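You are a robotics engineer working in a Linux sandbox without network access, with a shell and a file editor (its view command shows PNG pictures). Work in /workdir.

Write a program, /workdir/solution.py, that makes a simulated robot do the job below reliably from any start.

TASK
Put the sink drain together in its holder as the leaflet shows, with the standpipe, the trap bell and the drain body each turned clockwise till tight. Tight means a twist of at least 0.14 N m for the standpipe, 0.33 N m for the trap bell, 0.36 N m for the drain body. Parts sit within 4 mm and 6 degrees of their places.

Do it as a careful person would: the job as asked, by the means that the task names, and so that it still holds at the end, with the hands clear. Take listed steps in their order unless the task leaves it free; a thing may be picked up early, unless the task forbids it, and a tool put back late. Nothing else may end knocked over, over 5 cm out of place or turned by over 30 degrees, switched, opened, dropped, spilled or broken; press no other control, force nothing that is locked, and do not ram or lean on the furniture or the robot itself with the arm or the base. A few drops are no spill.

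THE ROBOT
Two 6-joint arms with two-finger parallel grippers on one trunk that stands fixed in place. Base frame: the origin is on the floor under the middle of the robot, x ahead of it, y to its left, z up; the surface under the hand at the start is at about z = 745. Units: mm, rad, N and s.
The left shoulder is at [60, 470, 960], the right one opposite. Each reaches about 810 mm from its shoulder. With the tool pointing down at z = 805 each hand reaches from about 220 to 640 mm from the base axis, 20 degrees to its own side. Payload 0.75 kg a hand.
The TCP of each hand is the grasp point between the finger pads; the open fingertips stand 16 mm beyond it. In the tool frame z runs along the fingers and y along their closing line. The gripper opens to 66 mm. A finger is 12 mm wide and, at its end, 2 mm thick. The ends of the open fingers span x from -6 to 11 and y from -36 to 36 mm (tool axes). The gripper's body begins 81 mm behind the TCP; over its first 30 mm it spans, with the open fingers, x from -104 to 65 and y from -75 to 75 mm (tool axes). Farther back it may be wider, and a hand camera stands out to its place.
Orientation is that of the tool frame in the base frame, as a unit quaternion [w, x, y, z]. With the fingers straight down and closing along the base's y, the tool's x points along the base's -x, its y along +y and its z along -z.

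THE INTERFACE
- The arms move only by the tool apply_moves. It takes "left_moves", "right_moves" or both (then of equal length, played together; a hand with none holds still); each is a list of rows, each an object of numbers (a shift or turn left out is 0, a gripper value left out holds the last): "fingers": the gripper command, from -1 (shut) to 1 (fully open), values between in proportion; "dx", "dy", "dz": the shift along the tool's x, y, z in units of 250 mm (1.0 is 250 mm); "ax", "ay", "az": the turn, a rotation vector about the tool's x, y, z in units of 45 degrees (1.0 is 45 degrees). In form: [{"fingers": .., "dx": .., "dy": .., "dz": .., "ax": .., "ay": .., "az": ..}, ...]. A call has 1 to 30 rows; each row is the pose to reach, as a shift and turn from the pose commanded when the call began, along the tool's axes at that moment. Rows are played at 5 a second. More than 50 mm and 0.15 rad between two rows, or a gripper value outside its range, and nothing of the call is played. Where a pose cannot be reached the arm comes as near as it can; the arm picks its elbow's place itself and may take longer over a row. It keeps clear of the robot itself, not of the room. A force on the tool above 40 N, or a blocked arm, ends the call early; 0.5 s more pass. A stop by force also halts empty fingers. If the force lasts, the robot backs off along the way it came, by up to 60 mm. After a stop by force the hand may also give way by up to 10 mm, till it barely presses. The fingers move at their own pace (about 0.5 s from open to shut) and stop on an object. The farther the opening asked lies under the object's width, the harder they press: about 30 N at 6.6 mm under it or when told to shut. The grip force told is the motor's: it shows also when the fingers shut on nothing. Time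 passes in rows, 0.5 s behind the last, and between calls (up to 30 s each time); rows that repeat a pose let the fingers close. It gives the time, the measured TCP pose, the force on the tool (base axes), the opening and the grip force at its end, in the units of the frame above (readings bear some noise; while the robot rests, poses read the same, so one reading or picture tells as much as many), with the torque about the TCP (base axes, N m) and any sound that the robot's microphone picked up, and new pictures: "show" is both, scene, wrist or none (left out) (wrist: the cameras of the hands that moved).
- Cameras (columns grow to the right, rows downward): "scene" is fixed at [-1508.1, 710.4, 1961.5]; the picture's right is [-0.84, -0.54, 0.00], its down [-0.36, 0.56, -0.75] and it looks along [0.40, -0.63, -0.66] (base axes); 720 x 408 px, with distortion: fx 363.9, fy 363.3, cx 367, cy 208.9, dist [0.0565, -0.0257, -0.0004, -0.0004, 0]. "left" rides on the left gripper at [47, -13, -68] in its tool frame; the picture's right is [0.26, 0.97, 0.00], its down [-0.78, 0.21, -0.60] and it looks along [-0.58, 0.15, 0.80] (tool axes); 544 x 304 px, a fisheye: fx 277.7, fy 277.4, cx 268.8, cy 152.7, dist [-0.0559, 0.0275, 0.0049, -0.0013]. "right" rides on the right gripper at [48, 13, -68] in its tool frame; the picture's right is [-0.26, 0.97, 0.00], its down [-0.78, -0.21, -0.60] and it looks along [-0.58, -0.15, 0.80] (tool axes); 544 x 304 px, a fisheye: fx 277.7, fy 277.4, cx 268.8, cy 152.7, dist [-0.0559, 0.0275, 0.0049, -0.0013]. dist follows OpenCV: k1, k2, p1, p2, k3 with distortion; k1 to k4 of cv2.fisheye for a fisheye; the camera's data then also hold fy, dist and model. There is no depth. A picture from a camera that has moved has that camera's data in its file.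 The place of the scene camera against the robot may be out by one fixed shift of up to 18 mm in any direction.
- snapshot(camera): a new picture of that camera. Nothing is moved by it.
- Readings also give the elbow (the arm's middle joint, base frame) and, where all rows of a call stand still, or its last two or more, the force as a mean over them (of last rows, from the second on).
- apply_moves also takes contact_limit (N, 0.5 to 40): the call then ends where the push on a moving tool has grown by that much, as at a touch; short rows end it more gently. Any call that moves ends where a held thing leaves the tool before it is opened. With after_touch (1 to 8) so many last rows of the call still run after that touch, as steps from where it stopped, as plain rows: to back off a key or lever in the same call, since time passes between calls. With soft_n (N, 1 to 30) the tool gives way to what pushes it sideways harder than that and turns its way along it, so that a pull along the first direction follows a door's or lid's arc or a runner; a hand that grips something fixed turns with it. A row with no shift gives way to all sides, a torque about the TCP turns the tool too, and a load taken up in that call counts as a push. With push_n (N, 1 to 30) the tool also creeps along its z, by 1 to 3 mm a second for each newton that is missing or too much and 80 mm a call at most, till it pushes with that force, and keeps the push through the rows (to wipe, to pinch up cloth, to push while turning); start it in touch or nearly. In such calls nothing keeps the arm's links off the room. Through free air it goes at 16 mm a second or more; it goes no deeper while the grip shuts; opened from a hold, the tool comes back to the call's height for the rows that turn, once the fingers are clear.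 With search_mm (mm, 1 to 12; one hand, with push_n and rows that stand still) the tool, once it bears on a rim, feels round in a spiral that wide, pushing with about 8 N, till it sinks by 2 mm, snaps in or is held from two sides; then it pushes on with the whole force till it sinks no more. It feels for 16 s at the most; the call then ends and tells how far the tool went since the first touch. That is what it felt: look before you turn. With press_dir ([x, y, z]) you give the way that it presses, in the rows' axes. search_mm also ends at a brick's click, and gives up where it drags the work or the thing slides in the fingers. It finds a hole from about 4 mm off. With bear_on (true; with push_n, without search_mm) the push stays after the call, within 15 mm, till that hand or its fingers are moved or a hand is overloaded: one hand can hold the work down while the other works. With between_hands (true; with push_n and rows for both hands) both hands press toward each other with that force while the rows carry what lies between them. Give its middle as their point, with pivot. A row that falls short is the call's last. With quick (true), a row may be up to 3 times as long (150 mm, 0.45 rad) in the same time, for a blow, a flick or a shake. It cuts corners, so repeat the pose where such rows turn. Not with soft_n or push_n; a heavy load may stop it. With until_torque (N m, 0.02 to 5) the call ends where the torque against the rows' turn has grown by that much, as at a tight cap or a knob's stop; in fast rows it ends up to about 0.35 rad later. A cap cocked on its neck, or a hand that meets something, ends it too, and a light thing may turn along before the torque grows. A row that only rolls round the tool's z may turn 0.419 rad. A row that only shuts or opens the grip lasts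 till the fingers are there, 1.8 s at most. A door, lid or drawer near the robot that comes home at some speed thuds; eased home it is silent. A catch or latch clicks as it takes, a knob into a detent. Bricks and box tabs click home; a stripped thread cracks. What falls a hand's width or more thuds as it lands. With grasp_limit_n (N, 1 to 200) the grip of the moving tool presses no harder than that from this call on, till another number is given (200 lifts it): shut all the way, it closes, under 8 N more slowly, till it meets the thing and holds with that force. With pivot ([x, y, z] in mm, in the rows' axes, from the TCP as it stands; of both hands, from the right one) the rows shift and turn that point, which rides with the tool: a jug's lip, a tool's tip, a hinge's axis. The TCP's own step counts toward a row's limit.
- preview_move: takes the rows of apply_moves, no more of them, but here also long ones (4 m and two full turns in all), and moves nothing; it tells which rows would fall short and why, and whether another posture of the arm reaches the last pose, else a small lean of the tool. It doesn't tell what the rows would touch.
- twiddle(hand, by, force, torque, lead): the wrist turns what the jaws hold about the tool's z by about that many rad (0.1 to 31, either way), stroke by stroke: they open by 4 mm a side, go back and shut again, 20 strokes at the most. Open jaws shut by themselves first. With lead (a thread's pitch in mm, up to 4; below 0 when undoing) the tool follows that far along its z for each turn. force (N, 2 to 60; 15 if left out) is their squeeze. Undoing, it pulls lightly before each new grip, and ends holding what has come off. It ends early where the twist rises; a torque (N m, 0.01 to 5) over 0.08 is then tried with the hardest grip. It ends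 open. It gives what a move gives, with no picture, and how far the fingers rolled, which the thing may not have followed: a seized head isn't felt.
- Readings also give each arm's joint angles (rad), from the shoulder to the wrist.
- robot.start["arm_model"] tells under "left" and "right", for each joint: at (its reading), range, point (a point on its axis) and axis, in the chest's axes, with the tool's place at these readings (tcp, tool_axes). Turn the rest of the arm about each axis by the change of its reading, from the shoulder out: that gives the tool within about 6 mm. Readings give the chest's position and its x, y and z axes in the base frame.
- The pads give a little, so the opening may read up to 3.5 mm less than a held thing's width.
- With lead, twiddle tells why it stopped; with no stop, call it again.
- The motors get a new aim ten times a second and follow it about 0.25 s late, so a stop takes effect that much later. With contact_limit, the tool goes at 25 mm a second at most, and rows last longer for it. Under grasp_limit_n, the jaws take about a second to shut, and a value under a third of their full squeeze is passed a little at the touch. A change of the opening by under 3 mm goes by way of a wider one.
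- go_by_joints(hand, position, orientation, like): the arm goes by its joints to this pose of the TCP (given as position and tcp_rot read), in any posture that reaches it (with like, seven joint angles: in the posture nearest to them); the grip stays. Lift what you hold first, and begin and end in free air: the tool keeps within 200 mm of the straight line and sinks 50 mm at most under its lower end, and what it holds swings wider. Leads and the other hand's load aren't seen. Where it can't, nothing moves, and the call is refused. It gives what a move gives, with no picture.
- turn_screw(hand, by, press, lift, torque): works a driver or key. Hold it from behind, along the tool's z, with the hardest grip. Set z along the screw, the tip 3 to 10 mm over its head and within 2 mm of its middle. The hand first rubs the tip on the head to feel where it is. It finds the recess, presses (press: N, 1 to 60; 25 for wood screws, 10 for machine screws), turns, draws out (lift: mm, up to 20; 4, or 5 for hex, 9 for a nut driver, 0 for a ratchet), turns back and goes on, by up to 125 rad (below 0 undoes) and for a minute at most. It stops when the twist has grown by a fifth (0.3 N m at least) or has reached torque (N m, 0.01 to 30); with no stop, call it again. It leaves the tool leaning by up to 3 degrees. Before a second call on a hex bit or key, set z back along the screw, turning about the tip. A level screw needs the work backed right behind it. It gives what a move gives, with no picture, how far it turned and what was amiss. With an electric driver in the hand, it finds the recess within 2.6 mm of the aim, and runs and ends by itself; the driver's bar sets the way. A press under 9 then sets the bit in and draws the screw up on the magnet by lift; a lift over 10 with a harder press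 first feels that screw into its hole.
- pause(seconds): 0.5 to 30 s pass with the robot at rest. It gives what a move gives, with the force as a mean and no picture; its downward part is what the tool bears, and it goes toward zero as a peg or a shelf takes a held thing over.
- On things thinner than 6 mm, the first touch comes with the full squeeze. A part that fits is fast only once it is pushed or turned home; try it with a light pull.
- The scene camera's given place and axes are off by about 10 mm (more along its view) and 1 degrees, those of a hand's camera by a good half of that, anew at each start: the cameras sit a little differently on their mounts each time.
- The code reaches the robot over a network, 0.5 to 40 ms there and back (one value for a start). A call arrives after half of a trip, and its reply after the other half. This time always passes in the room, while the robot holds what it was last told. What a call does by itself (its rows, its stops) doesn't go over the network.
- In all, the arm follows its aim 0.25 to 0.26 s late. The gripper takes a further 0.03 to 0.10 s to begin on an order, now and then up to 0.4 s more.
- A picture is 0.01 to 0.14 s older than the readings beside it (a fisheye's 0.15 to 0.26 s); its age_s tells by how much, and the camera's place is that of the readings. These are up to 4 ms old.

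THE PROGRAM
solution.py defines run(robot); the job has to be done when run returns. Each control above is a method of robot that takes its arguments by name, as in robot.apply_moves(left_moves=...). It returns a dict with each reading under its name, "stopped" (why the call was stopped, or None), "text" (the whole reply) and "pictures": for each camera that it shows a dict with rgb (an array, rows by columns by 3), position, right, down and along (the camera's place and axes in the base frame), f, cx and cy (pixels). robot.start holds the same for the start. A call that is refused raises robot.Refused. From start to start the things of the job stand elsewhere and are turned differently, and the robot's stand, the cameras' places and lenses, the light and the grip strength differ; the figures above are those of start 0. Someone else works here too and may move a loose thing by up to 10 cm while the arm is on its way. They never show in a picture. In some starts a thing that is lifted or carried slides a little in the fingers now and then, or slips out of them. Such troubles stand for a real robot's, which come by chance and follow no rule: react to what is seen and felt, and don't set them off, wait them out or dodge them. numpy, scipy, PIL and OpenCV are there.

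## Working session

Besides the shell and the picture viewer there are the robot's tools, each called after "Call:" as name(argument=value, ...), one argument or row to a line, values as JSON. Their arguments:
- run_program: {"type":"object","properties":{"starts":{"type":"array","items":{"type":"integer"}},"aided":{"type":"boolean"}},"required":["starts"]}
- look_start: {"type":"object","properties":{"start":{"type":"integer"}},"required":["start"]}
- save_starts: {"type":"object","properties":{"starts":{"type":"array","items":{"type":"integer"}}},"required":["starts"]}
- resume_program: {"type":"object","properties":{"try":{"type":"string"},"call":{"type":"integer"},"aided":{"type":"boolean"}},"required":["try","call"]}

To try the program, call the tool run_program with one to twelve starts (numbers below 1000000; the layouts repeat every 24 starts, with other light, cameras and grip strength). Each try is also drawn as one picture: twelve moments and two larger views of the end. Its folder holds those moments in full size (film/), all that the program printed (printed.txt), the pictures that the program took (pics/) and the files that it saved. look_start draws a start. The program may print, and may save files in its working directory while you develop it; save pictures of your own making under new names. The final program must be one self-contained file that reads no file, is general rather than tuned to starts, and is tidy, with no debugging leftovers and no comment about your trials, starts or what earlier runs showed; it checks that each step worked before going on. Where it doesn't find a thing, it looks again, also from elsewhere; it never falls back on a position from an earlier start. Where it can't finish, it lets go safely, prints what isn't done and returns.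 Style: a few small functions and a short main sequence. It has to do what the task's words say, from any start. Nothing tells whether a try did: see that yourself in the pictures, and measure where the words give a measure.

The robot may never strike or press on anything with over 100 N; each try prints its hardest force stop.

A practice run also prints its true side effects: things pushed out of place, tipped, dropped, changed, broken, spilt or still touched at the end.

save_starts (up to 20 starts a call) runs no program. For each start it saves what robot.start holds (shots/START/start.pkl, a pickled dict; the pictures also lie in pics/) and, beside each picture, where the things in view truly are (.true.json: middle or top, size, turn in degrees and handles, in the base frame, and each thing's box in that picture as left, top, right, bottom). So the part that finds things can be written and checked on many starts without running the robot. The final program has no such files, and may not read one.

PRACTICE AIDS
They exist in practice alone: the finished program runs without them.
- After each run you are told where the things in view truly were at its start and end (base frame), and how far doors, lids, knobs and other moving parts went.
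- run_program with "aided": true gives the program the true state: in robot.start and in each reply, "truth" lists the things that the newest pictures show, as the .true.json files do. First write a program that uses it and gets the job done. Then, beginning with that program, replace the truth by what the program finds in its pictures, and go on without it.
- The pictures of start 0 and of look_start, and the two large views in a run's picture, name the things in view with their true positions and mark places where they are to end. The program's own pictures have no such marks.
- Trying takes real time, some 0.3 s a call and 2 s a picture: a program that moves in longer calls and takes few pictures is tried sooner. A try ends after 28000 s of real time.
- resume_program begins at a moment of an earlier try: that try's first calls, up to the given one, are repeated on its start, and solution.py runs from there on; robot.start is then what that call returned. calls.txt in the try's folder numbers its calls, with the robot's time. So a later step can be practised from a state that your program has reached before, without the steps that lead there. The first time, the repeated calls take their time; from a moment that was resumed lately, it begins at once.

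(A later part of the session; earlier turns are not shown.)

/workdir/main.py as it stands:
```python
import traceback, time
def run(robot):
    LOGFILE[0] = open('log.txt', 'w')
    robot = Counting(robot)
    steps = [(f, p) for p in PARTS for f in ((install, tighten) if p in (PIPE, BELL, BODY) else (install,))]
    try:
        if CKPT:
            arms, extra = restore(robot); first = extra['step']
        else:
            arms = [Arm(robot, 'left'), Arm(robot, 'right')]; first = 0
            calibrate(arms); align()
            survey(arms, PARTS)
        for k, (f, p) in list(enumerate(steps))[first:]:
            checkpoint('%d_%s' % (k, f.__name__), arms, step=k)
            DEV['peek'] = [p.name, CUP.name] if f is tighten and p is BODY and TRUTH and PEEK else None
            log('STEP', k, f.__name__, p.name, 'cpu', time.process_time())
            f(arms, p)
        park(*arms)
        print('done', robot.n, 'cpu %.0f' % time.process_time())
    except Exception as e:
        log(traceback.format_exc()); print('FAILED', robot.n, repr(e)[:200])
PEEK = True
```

View /workdir/v/a.png

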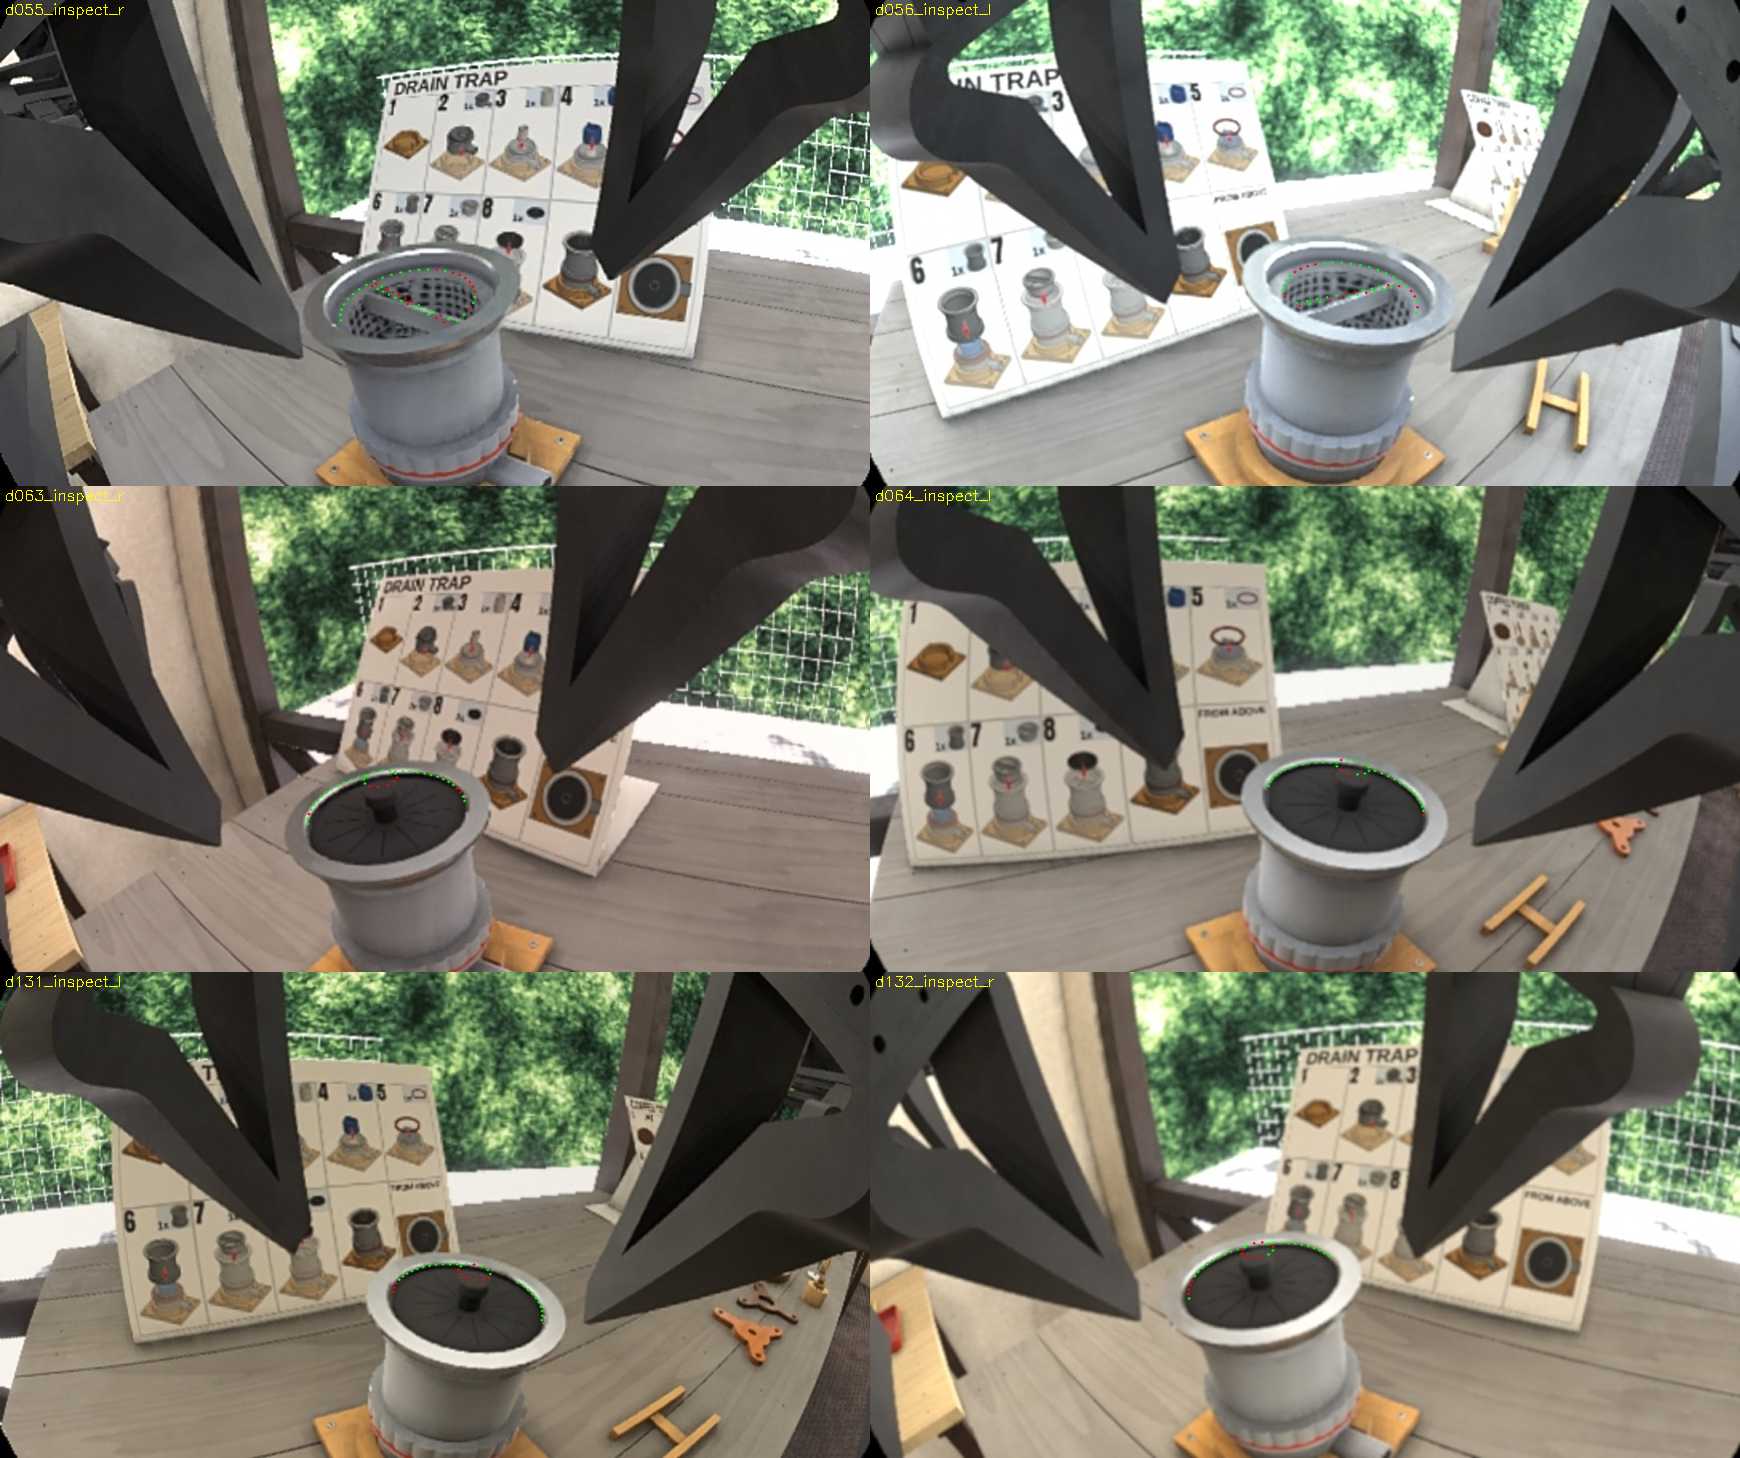

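```bash
cd /workdir; grep -e SOUND -e 'cut short' runs/031_start*/log.txt | grep -v 'torque grew' | cut -c10-260 | head -20; echo; for s in 0 1 2 3 4 5 7 8 9 10 11; do echo "== $s" $(awk '/STEP 8/{exit} 1' runs/031_start$s/log.txt | grep -c PLAN) pressed $(awk '/STEP 8/{exit} 1' runs/031_start$s/log.txt | grep pressed | sed 's/.*\[//;s/\].*//' | awk '{printf "%s ",$3}') "| slid" $(grep ' held ' runs/031_start$s/log.txt | sed 's/.*) [0-9.]* \[//;s/\].*//' | awk '{if ($1*$1+$2*$2+$3*$3>9||$4*$4+$5*$5>9) printf "(%s %s %s %s %s) ",$1,$2,$3,$4,$5}'); done; for s in 0 2 3 4 9; do echo == $s;awk '/STEP 7/{p=1} /STEP 8|Traceback/{p=0} p' runs/031_start$s/log.txt | grep -e turn -e SWEEP -e grab | sed 's/False//;s/\.00//g' | cut -c1-110 | head -14; done
```

```text
start1/log.txt:cut short right None (right hand out of reach, approached as far as the arm can: row 1 (row 1: the arm can't take that pose from this posture; short by 0.0 mm and 0.07 rad)) [ 0.78  0.81  1.08 -0.36  0.83  0.54] [ 0.79  0.81  1.06 -0.36
start11/log.txt:cut short left None (left hand out of reach, approached as far as the arm can: row 1 (row 1: the arm can't take that pose from this posture; short by 0.0 mm and 0.07 rad)) [-0.6   0.75  1.   -0.38  1.02  0.73] [-0.59  0.74  0.99 -0.38 
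start3/log.txt:cut short left stopped in row 11 (left hand): the held thing left the tool; the commanded pose is now the measured one () [-0.28  0.36  1.57 -0.09  0.67  0.35] [-0.28  0.48  1.67 -0.13  0.42  0.4 ] [-0.28  0.33  1.55 -0.08  0.69  0.34] 
start6/log.txt:SOUND 74 heard: thud
start6/log.txt:cut short left stopped in row 14 (left hand): the held thing left the tool; the commanded pose is now the measured one () [-0.95  0.91  0.59  0.13  1.11 -0.35] [-0.48  0.5   1.26 -0.31  0.88  0.42] [-0.95  0.89  0.57  0.14  1.11 -0.35] 
start7/log.txt:cut short right stopped in row 10 (right hand): the held thing left the tool; the commanded pose is now the measured one () [ 0.76  0.68  1.02  0.19  0.97 -0.09] [ 0.76  0.64  1.    0.19  1.   -0.08] [ 0.76  0.67  1.04  0.2   0.94 -0.09

== 0 5 pressed -0.69 0.43 -0.53 0.03 | slid (1.74 2.77 -1.36 0.71 0.15)
== 1 6 pressed -0.8 0.28 -0.32 -0.62 | slid (0.44 -1.72 3.39 -1.3 -1.35) (1.04 0.78 -3.03 1.16 -1.16)
== 2 5 pressed -0.17 0.64 -0.28 0.2 | slid (2.13 -0.91 -2.29 -0.71 -1.)
== 3 6 pressed 0.58 5.29 0.64 -0.54 0.1 | slid (0.79 -0.74 3.93 -0.89 -0.43)
== 4 5 pressed -0.08 3.4 0.14 0.26 -0.45 | slid (1.75 2.65 1.34 0.41 -0.34)
== 5 6 pressed 0.35 0.34 -0.08 -0.45 0.27 | slid (3.67 -0.38 -1.02 2.48 -3.17) (7.56 0.05 -3.08 0.16 -3.45) (0.7 0.19 3.7 0.52 -0.98)
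== 7 5 pressed -0.61 -0.61 -1.25 -0.04 | slid (2.24 4.38 -8.63 0.17 -0.96) (1.87 -0.89 -1.28 -4.92 -3.86) (-0.66 0.55 -2.93 1.03 1.)
== 8 5 pressed -0.42 0.2 0.95 -0.84 | slid (1.88 2.6 -0.01 0.7 0.)
== 9 5 pressed 1.81 0.06 -0.24 -0.58 | slid (-4.17 2.2 1.63 2.47 0.31) (0.93 3.36 1.4 1.15 0.02) (4.46 -2.58 -6.71 1.66 0.01) (3.84 -2.2 -4.34 -0.27 -1.35) (4.05 -2.5 -6.57 0.1 -0.23) (1.85 -0.7 -6.15 0.13 -0.55) (1.89 -1.09 -5.42 -0.15 -0.21) (1.75 -0.93 -0.61 -4.4 -3.55) (2.05 -1.98 -6.63 -0.38 -0.54) (1.28 -0.66 -0.36 -3.91 -2.39) (1.59 -1.51 -0.93 -3.83 -3.45) (1.4 -1.07 -6.16 -0.05 -0.33)
== 10 5 pressed -0.56 0.25 0.62 -0.24 | slid
== 11 5 pressed 8.88 -0.55 0.43 -0.65 0.39 | slid (-2.67 0.74 -1.27 1.79 1.89) (1.75 -0.11 -3.12 -0. -2.4) (-2.72 2.58 -1.21 1.68 0.34) (-3.74 -0.38 -1.8 0.06 6.24) (-2.42 0.39 -3.39 0.83 4.84) (2.07 -0.97 -7.31 -0.34 -1.19) (1.26 -1.57 -6.66 -1.1 0.29) (1.37 -0.4 -5.05 -1.29 -0.58) (3.01 -4.12 -5.36 -0.12 0.27) (0.93 -1.52 -4.22 -1.43 0.13) (2.21 -3.52 -7.52 -4.62 -1.22) (1.14 -2.16 0.11 -4.91 -2.39) (0.99 -1.95 -0. -4.48 -2.31)
== 0
SWEEP drain body right -1 [ 25.  35. 120.]
  grab 12.70 [-0.31  0.74 -0.25 -0.2  -0.02 -0.28] -0.07
  turn [94.  93.9] [-0.84  0.76 -1.1 ]  12.70 0 ((body -79 0 813) ( cup -92 0 757))
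  grab 11.40 [ 0.84 -0.46  1.24 -0.03  0.13 -0.29] -0.08
  turn [74.   73.77] [-1.45  1.56 -0.5 ]  11.30 -0.11 ((body -154 0 812) ( cup -92 0 757))
  turn [3.   3.35] [-0.15 -0.23 -0.13]  11.30 0.01 ((body -157 0 812) ( cup -92 0 757))
  turn [3.   2.98] [-0.25  0.02 -0.22]  11.30 -0.02 ((body -160 0 812) ( cup -92 0 757))
  turn [3.   2.93] [ 0.36 -0.01 -0.13]  11.30 0.03 ((body -163 0 812) ( cup -92 0 757))
  turn [3.   2.89] [ 0.12 -0.2   0.01]  11.30 -0.03 ((body -166 0 812) ( cup -92 0 757))
  turn [3.  2.3] [ 0.01 -0.17  0.1 ]  11.40 -0.21 ((body -168 0 812) ( cup -92 0 757))
  turn [3.   2.61] [ 0.95 -0.58 -0.23]  11.90 -0.38 ((body -169 0 812) ( cup -92 0 757))
  turn [4.   3.65] [-0.31  0.59  0.17]  12.50 -0.44 ((body -169 0 812) ( cup -92 0 757))
  turn [4.   4.18] [-0.5   0.35 -0.14]  13.60 -0.40 ((body -170 0 812) ( cup -92 0 757))
  turn [4.   4.05] [-0.23  0.55 -0.44]  14.20 -0.37 ((body -170 0 812) ( cup -92 0 757))
== 2
SWEEP drain body left 1 [ 25.  85. 110.]
  grab 12.20 [-0.18  0.54 -0.4  -0.19 -0.02 -0.07] -0.11
  turn [94.   93.58] [-0.89 -1.4  -0.85]  12.20 -0.13 ((body 31 0 813) ( cup -91 0 757))
  grab 11 [ 0.11 -0.47 -0.32  0.1   0.1  -0.39] -0.09
  turn [74.   74.02] [-0.32 -0.41 -0.35]  11 -0.10 ((body -44 1 812) ( cup -91 0 757))
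  turn [3.   2.69] [ 0.37 -0.19  0.06]  11 -0.17 ((body -46 0 812) ( cup -91 0 757))
  turn [3.   3.26] [ 0.01  0.23 -0.35]  11 -0.04 ((body -50 0 812) ( cup -91 0 757))
  turn [3.   3.02] [-0.04 -0.03  0.29]  11 -0.13 ((body -53 0 812) ( cup -91 0 757))
  turn [3.   2.86] [-0.31 -0.41 -0.21]  11 -0.15 ((body -56 0 812) ( cup -91 0 757))
  turn [3.   2.22] [-0.   -0.29  0.17]  11 -0.27 ((body -57 0 812) ( cup -92 0 757))
  turn [3.   2.43] [-0.3   0.02 -0.01]  11.10 -0.43 ((body -59 0 812) ( cup -92 0 757))
  turn [4.   3.57] [ 0.12 -0.22 -0.08]  11.80 -0.53 ((body -60 0 812) ( cup -92 0 757))
  turn [4.   4.14] [ 0.13 -0.51 -0.01]  13.10 -0.66 ((body -60 0 812) ( cup -92 0 757))
== 3
SWEEP drain body right 1 [45. 65. 90.]
  grab 12.30 [-0.68 -0.46 -0.13  0.18 -0.02 -0.  ] 0.06
  turn [62.67 62.96] [ 0.45  0.57 -0.59]  12.30 0.09 ((body 82 0 813) ( cup -91 0 757))
  grab 12.70 [ 0.65 -0.42  0.92 -0.14 -0.02 -0.01] 0.03
  turn [62.67 62.72] [ 0.19  1.45 -0.59]  12.70 0.05 ((body 43 1 813) ( cup -90 1 757))
  grab 12.20 [-0.83 -0.8  -1.69  0.1  -0.11  0.18] 0.07
  turn [42.67 42.39] [0.66 2.52 0.24]  12.20 0.16 ((body 27 2 812) ( cup -89 2 756))
  turn [3.   3.19] [0.31 0.51 0.21]  12.20 0.22 ((body 24 2 812) ( cup -89 2 756))
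  turn [3.  2.9] [-0.39 -0.6   0.02]  12.20 0.05 ((body 21 1 812) ( cup -90 1 756))
  turn [3.   3.16] [0.59 0.2  0.26]  12.20 0.10 ((body 18 2 811) ( cup -91 2 756))
  turn [3.   3.02] [ 0.04 -0.1   0.04]  12.20 0.11 ((body 15 2 811) ( cup -91 2 756))
  turn [3.   3.17] [-0.13 -0.13  0.03]  12.20 0.13 ((body 12 2 811) ( cup -91 2 756))
  turn [3.   2.76] [ 0.07  0.12 -0.1 ]  12.20 0.05 ((body 9 2 811) ( cup -91 2 756))
  turn [3.   3.09] [-0.47 -0.39 -0.01]  12.20 0.09 ((body 6 2 811) ( cup -91 2 756))
== 4
SWEEP drain body right -1 [ 25.  35. 120.]
  grab 11.40 [-0.15 -0.97  0.15  0.21 -0.21 -0.07] -0.11
  turn [94.   93.74] [-1.17  2.81 -0.08]  11 -0.02 ((body -153 1 812) ( cup -91 1 757))
  grab 11.70 [-1.59 -0.6  -0.95  0.12 -0.2  -0.52] 0
  turn [74.   73.06] [ 2.43  1.98 -0.95]  11.50 -0.05 ((body 135 0 812) ( cup -92 0 757))
  turn [3.   3.57] [-0.98 -0.77  0.4 ]  11.50 0.04 ((body 131 0 812) ( cup -92 0 757))
  turn [3.   3.14] [-1.1  -0.46  0.2 ]  11.50 0.05 ((body 128 1 812) ( cup -92 1 756))
  turn [3.   2.82] [-0.6  -0.32 -0.21]  11.50 0.07 ((body 125 1 811) ( cup -92 1 756))
  turn [3.   2.87] [ 0.2   0.63 -0.06]  11.50 -0.02 ((body 122 1 812) ( cup -91 1 756))
  turn [3.   2.59] [-0.3  -1.   -0.02]  11.50 -0.19 ((body 120 1 811) ( cup -92 1 756))
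  turn [3.   2.61] [ 0.67 -0.44 -0.07]  11.60 -0.18 ((body 119 1 811) ( cup -92 1 756))
  turn [3.   2.29] [ 1.32 -0.14  0.04]  11.90 -0.42 ((body 118 1 811) ( cup -92 1 756))
  turn [4.   3.49] [-0.79  0.15 -0.06]  12.40 -0.49 ((body 117 1 811) ( cup -92 1 756))
  turn [4.   4.15] [-0.65  0.32  0.2 ]  13.90 -0.55 ((body 117 1 811) ( cup -92 1 756))
== 9
SWEEP drain body left 1 [ 30.  85. 120.]
  grab 11.40 [-0.04 -0.11  0.14 -0.16  0.11  0.09] -0.09
  turn [94.   93.76] [-0.66 -0.17 -0.83]  11.40 -0.08 ((body 4 0 813) ( cup -91 0 757))
  grab 11.20 [ 1.58 -0.4   0.35  0.04  0.2   0.45] 0.03
  turn [74.   73.78] [-0.08 -0.5  -0.8 ]  11.20 0.03 ((body -68 0 812) ( cup -92 0 757))
  turn [3.   3.05] [ 0.67 -0.32 -0.09]  11.10 -0.04 ((body -71 0 812) ( cup -92 0 757))
  turn [3.   2.94] [-0.13  0.18  0.22]  11.10 -0.01 ((body -74 0 812) ( cup -92 0 757))
  turn [3.   3.14] [ 0.15 -0.22 -0.22]  11.10 0.02 ((body -77 0 812) ( cup -92 0 757))
  turn [3.   2.93] [-0.23  0.19  0.11]  11.10 0.04 ((body -80 0 812) ( cup -92 0 757))
  turn [3.   2.93] [ 0.53 -0.29 -0.03]  11.10 0.03 ((body -83 0 812) ( cup -92 0 757))
  turn [3.   2.68] [-0.46  0.2   0.11]  11.10 -0.11 ((body -86 0 812) ( cup -92 0 757))
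  turn [3.   2.42] [-0.29 -0.3   0.41]  11.10 -0.24 ((body -88 1 811) ( cup -92 1 756))
  turn [3.   2.39] [0.07 0.02 0.43]  11.30 -0.47 ((body -89 1 811) ( cup -92 1 756))
  turn [4.   3.28] [ 1.07 -0.28  0.03]  12 -0.57 ((body -89 1 811) ( cup -92 1 756))
```

```bash
cd /workdir; cat mk.sh; wc -l src/*.py main.py; cat src/a_core.py
```

```text
#!/bin/bash
cd /workdir; cat src/[a-z]_*.py > dev.py; cat dev.py $1 > solution.py
if [ -n "$2" ]; then python3 -c "print('CKPT=%r'%open('$2','rb').read().hex())" >> solution.py; else echo "CKPT=None" >> solution.py; fi
python3 -c "import solution"
  253 src/a_core.py
  329 src/b_vision.py
   97 src/c_calib.py
  177 src/d_plan.py
  299 src/e_task.py
   70 src/y_dev.py
    8 src/z_log.py
   22 main.py
 1255 total
"""Assembles the sink drain in its holder with two soft arms, guided by the hand cameras.

Poses are 4 x 4 matrices in the base frame (mm, rad). A part's frame lies in the middle of its
underside, with z up and x along its spout or bar.
"""
from contextlib import suppress
from dataclasses import dataclass
from itertools import product

import cv2
import numpy as np
from numpy import radians as rad
from numpy.linalg import inv, norm
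from scipy.optimize import least_squares
from scipy.spatial.distance import cdist
from scipy.spatial.transform import Rotation

TABLE = 745.0


class Failure(Exception):
    """A step could not be done."""


# ---------------------------------------------------------------- geometry

def rot_z(a):
    return np.array([[np.cos(a), -np.sin(a), 0], [np.sin(a), np.cos(a), 0], [0, 0, 1]])


def rot_y(a):
    return np.array([[np.cos(a), 0, np.sin(a)], [0, 1, 0], [-np.sin(a), 0, np.cos(a)]])


def pose(R=np.eye(3), p=(0, 0, 0)):
    T = np.eye(4)
    T[:3, :3], T[:3, 3] = R, p
    return T


def shift(x=0, y=0, z=0):
    return pose(p=(x, y, z))


def spin(a):
    return pose(rot_z(a))


def from_vec(v):
    """The pose for a shift and a rotation vector."""
    return pose(cv2.Rodrigues(np.array(v[3:], float))[0], v[:3])


def to_vec(T):
    return np.r_[T[:3, 3], Rotation.from_matrix(T[:3, :3]).as_rotvec()]


def apply(T, points):
    return points @ T[:3, :3].T + T[:3, 3]


def wrap(a):
    return (a + np.pi) % (2 * np.pi) - np.pi


def yaw_of(T):
    return np.arctan2(T[1, 0], T[0, 0])


def tilt_of(T):
    return np.arccos(np.clip(T[2, 2], -1, 1))


def upright(T, z):
    """The pose stood up straight, at a height."""
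    return pose(rot_z(yaw_of(T)), [*T[:2, 3], z])


def leaning(heading, lean):
    """The tool's axes with the fingers down, leaning forward toward the heading."""
    return rot_z(heading) @ rot_y(np.pi - lean)


# ---------------------------------------------------------------- arms

class Linkage:
    """An arm's kinematics. Its errors: joint offsets, shoulder place, link lengths, camera mount."""
    SPREAD = np.r_[rad([.8, .6, .6, 2.5, 2.5, 3.5]), [1.5, 1.5, 2], [.7, .7, .7], [4.5, 4.5, 9], rad([.6, .6, .6])]

    def __init__(self, side, errors=np.zeros(18)):
        self.offsets, self.mount = errors[:6], from_vec(errors[12:])
        self.shoulder = [60, 470 if side == 'left' else -470, 960] + errors[6:9]
        self.upper, self.fore, self.hand = [300, 300, 199.7] + errors[9:12]

    def forward(self, q):
        q = q + self.offsets
        upper = rot_z(q[0]) @ rot_y(q[1])
        fore = upper @ rot_y(q[2])
        R = fore @ rot_z(q[3]) @ rot_y(q[4]) @ rot_z(q[5])
        return pose(R, self.shoulder + upper @ [60, 0, self.upper] + fore[:, 2] * self.fore + R[:, 2] * self.hand)

    def inverse(self, T, reach=602):
        """The joint angles for a tool pose, or None if it is out of reach."""
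        wrist = T[:3, 3] - self.hand * T[:3, 2] - self.shoulder
        if not 230 < norm(wrist) < reach:
            return None
        upper, crank = np.hypot(60, self.upper), np.arctan2(60, self.upper)
        bend = np.arccos(min(1, (wrist @ wrist - upper ** 2 - self.fore ** 2) / (2 * upper * self.fore)))
        rise = np.arctan2(norm(wrist[:2]), wrist[2]) - np.angle(upper + self.fore * np.exp(1j * bend))
        waist = np.arctan2(wrist[1], wrist[0])
        M = (rot_z(waist) @ rot_y(rise + bend)).T @ T[:3, :3]
        q = np.array([waist, rise - crank, bend + crank, np.arctan2(M[1, 2], M[0, 2]),
                      np.arccos(M[2, 2]), np.arctan2(M[2, 1], -M[2, 0])]) - self.offsets
        inside = q[1] < 1.15 and abs(q[3]) < 1.7 and .25 < q[4] < 2.1 and abs(q[5]) < 2.85
        return q if inside else None


class Arm:
    """One arm. It keeps track of its command and of how far beyond its goal each joint must be sent."""
    PLAY = np.array([2.5, 18, 6, 3, 3, 3]) * 1e-3  # half the slack that friction gives each joint
    SAG = np.array([0, 28, 6, 0, 0, 0]) * 1e-3
    LEVER = np.array([600, 600, 350, 200, 200, 60])

    def __init__(self, robot, side):
        self.robot, self.side = robot, side
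        self.nominal = self.model = Linkage(side)
        self.signs = np.array([-1, 1, 1, -1, 1, -1]) if side == 'left' else np.ones(6)
        self.read(robot.start)
        self.camera = inv(self.nominal.forward(self.q)) @ camera_pose(robot.start['pictures'][side])
        self.lead = np.array([-self.PLAY, self.PLAY]) - self.SAG
        self.way = np.zeros(6, int)
        self.command, self.goal, self.drifted = self.q, self.q, True
        self.reset()

    @property
    def tool(self):
        return self.model.forward(self.q)

    @property
    def aim(self):
        return self.model.forward(self.goal)

    def read(self, reply):
        """Takes in a reply; the joint readings are sharpened by the steadier reading of the tool's pose."""
        self.width, self.moment = reply[self.side + '_gripper_width'], np.array(reply[self.side + '_moment'])
        self.reply = reply
        q = np.delete(reply[self.side + '_joint angles'], 2) * self.signs
        turn = Rotation.from_quat(np.roll(reply[self.side + '_tcp_rot'], -1)).as_matrix()
        back = inv(pose(turn, reply[self.side + '_position']))
        miss = [to_vec(back @ self.nominal.forward(q + d)) / [.15, .15, .15, .001, .001, .001]
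                for d in np.r_[np.zeros((1, 6)), np.eye(6) * .001]]
        J = (miss[1:] - miss[0]).T
        self.q = q - .001 * np.linalg.solve(J.T @ J + np.eye(6), J.T @ miss[0])

    def reset(self):
        """Makes the command known again, by an absolute move to where the arm stands."""
        command = self.q + self.lead.mean(0)
        T = self.nominal.forward(command)
        with suppress(self.robot.Refused):
            self.read(self.robot.go_by_joints(
                hand=self.side, position=T[:3, 3].tolist(), like=np.insert(command * self.signs, 2, 0).tolist(),
                orientation=np.roll(Rotation.from_matrix(T[:3, :3]).as_quat(), 1).tolist()))
            self.command, self.goal, self.drifted = command, self.q, False

    def spaced(self, commands):
        """The commands, with more between them where a step would be too fast."""
        for a, b in zip([self.command, *commands], commands):
            way = [self.nominal.forward(q) for q in np.linspace(a, b, 2 + int(abs(b - a).max() / .15))]
            steps = [to_vec(inv(S) @ T) for S, T in zip(way, way[1:])]
            count = 1 + int(len(steps) * max(max(norm(v[:3]) / 30, norm(v[3:]) / .11) for v in steps))
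            yield from np.linspace(a, b, count + 1)[1:]

    def send(self, commands, width=None, **options):
        """Plays joint commands as rows; tells whether all of them were played."""
        commands = list(self.spaced(commands))
        for first in range(0, len(commands), 30):
            back, rows = inv(self.nominal.forward(self.command)), []
            for q in commands[first:first + 30]:
                step = to_vec(back @ self.nominal.forward(q)) / ([250] * 3 + [np.pi / 4] * 3)
                rows.append(dict(zip(('dx', 'dy', 'dz', 'ax', 'ay', 'az'), step.tolist())))
                if width is not None:
                    rows[-1]['fingers'] = min(1.0, width / 33 - 1)
            self.read(self.robot.apply_moves(**{self.side + '_moves': rows}, **options))
            self.command = q
            if self.reply['stopped'] or 'out of reach' in self.reply['text']:
                log('cut short', self.side, self.reply['stopped'], [k for k in self.reply['text'].split('\n') if 'reach' in k], self.q, commands[0], commands[-1], DEV['robot'].n)
                self.command, self.goal, self.drifted = self.q, self.q, True
                return False
        return True

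    def follow(self, goals, free=True, width=None, **options):
        """Moves through joint goals, leading each joint by its friction. In free air it learns that lead."""
        before, commands, moving = self.q, [], np.zeros(6, bool)
        for q in goals:
            go = abs(q - self.goal) * self.LEVER > .5
            self.way, self.goal, moving = np.where(go, q > self.goal, self.way), np.where(go, q, self.goal), moving | go
            commands.append(q + np.where(moving, self.lead[self.way, range(6)], self.lead.mean(0)))
        last = commands[-1]
        commands = [*np.linspace(self.command, commands[0], 4)[1:-1], *commands, last, last]
        if free:  # with no load on their friction, the joints don't creep
            commands += [*np.linspace(last, self.goal + self.lead.mean(0), 4)[1:]]
        done = self.send(commands, width, **options)
        if done and free:
            self.learn(last - self.q, abs(self.q - before), moving & (not self.drifted))
            self.goal = self.q
        return done

    def learn(self, lead, moved, asked):
        """Notes how far the command led the joints that were asked to move."""
        sign, now, back = 2 * self.way - 1, (self.way, range(6)), (1 - self.way, range(6))
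        news = lead - self.lead[now]
        self.lead[now] += news * (asked & ((moved > .001) | (news * sign > 0))) * np.where(moved > .012, 1, .7)
        self.lead[back] = np.where(asked & (moved > .06), lead - 1.8 * self.PLAY * sign, self.lead[back])
        self.lead = np.clip(self.lead, -self.SAG - 2 * self.PLAY - .008, -self.SAG + 2 * self.PLAY + .008)

    def solve(self, T):
        q = self.model.inverse(T, 604.5)
        if q is None:
            raise Failure(f'the {self.side} arm cannot reach {T[:3, 3].round()}')
        return q

    def swing(self, T, **options):
        """Goes to a pose with all joints turning evenly."""
        return self.follow([self.solve(T)], **options)

    def line(self, T, step=12, **options):
        """Goes to a pose in a straight line, by so many mm a row."""
        start = self.aim
        v = to_vec(inv(start) @ T)
        count = int(max(norm(v[:3]) / step, norm(v[3:]) / .08)) + 1
        return self.follow([self.solve(start @ from_vec(v * (k + 1) / count)) for k in range(count)], **options)

    def orbit(self, centre, angle, sink=0.0, press=0.0, **options):
        """Turns the hand about the vertical through a point; it presses down at once, and sinks on the way."""
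        start, parts = shift(z=-press) @ self.aim, np.linspace(0, 1, int(abs(angle) / .08) + 2)[1:]
        way = [shift(*centre) @ spin(angle * f) @ shift(*-centre) @ shift(z=-sink * f) @ start for f in parts]
        return self.follow([self.solve(T) for T in way], **options)

    def settle(self, T, tolerance=.9):
        """Corrects the command in free air till the tool stands at the pose; its height counts half."""
        for k in range(9):
            miss = np.r_[(self.tool - T)[:3, 3] * [1, 1, .5], 60 * to_vec(inv(T) @ self.tool)[3:]]
            if norm(miss) < tolerance + .1 * k:
                break
            self.swing(T)

    def fingers(self, width, **options):
        self.send([self.command] * 3, width, **options)

    def look(self):
        self.send([self.command], show='wrist')
        return View(self, self.reply['pictures'][self.side])
```

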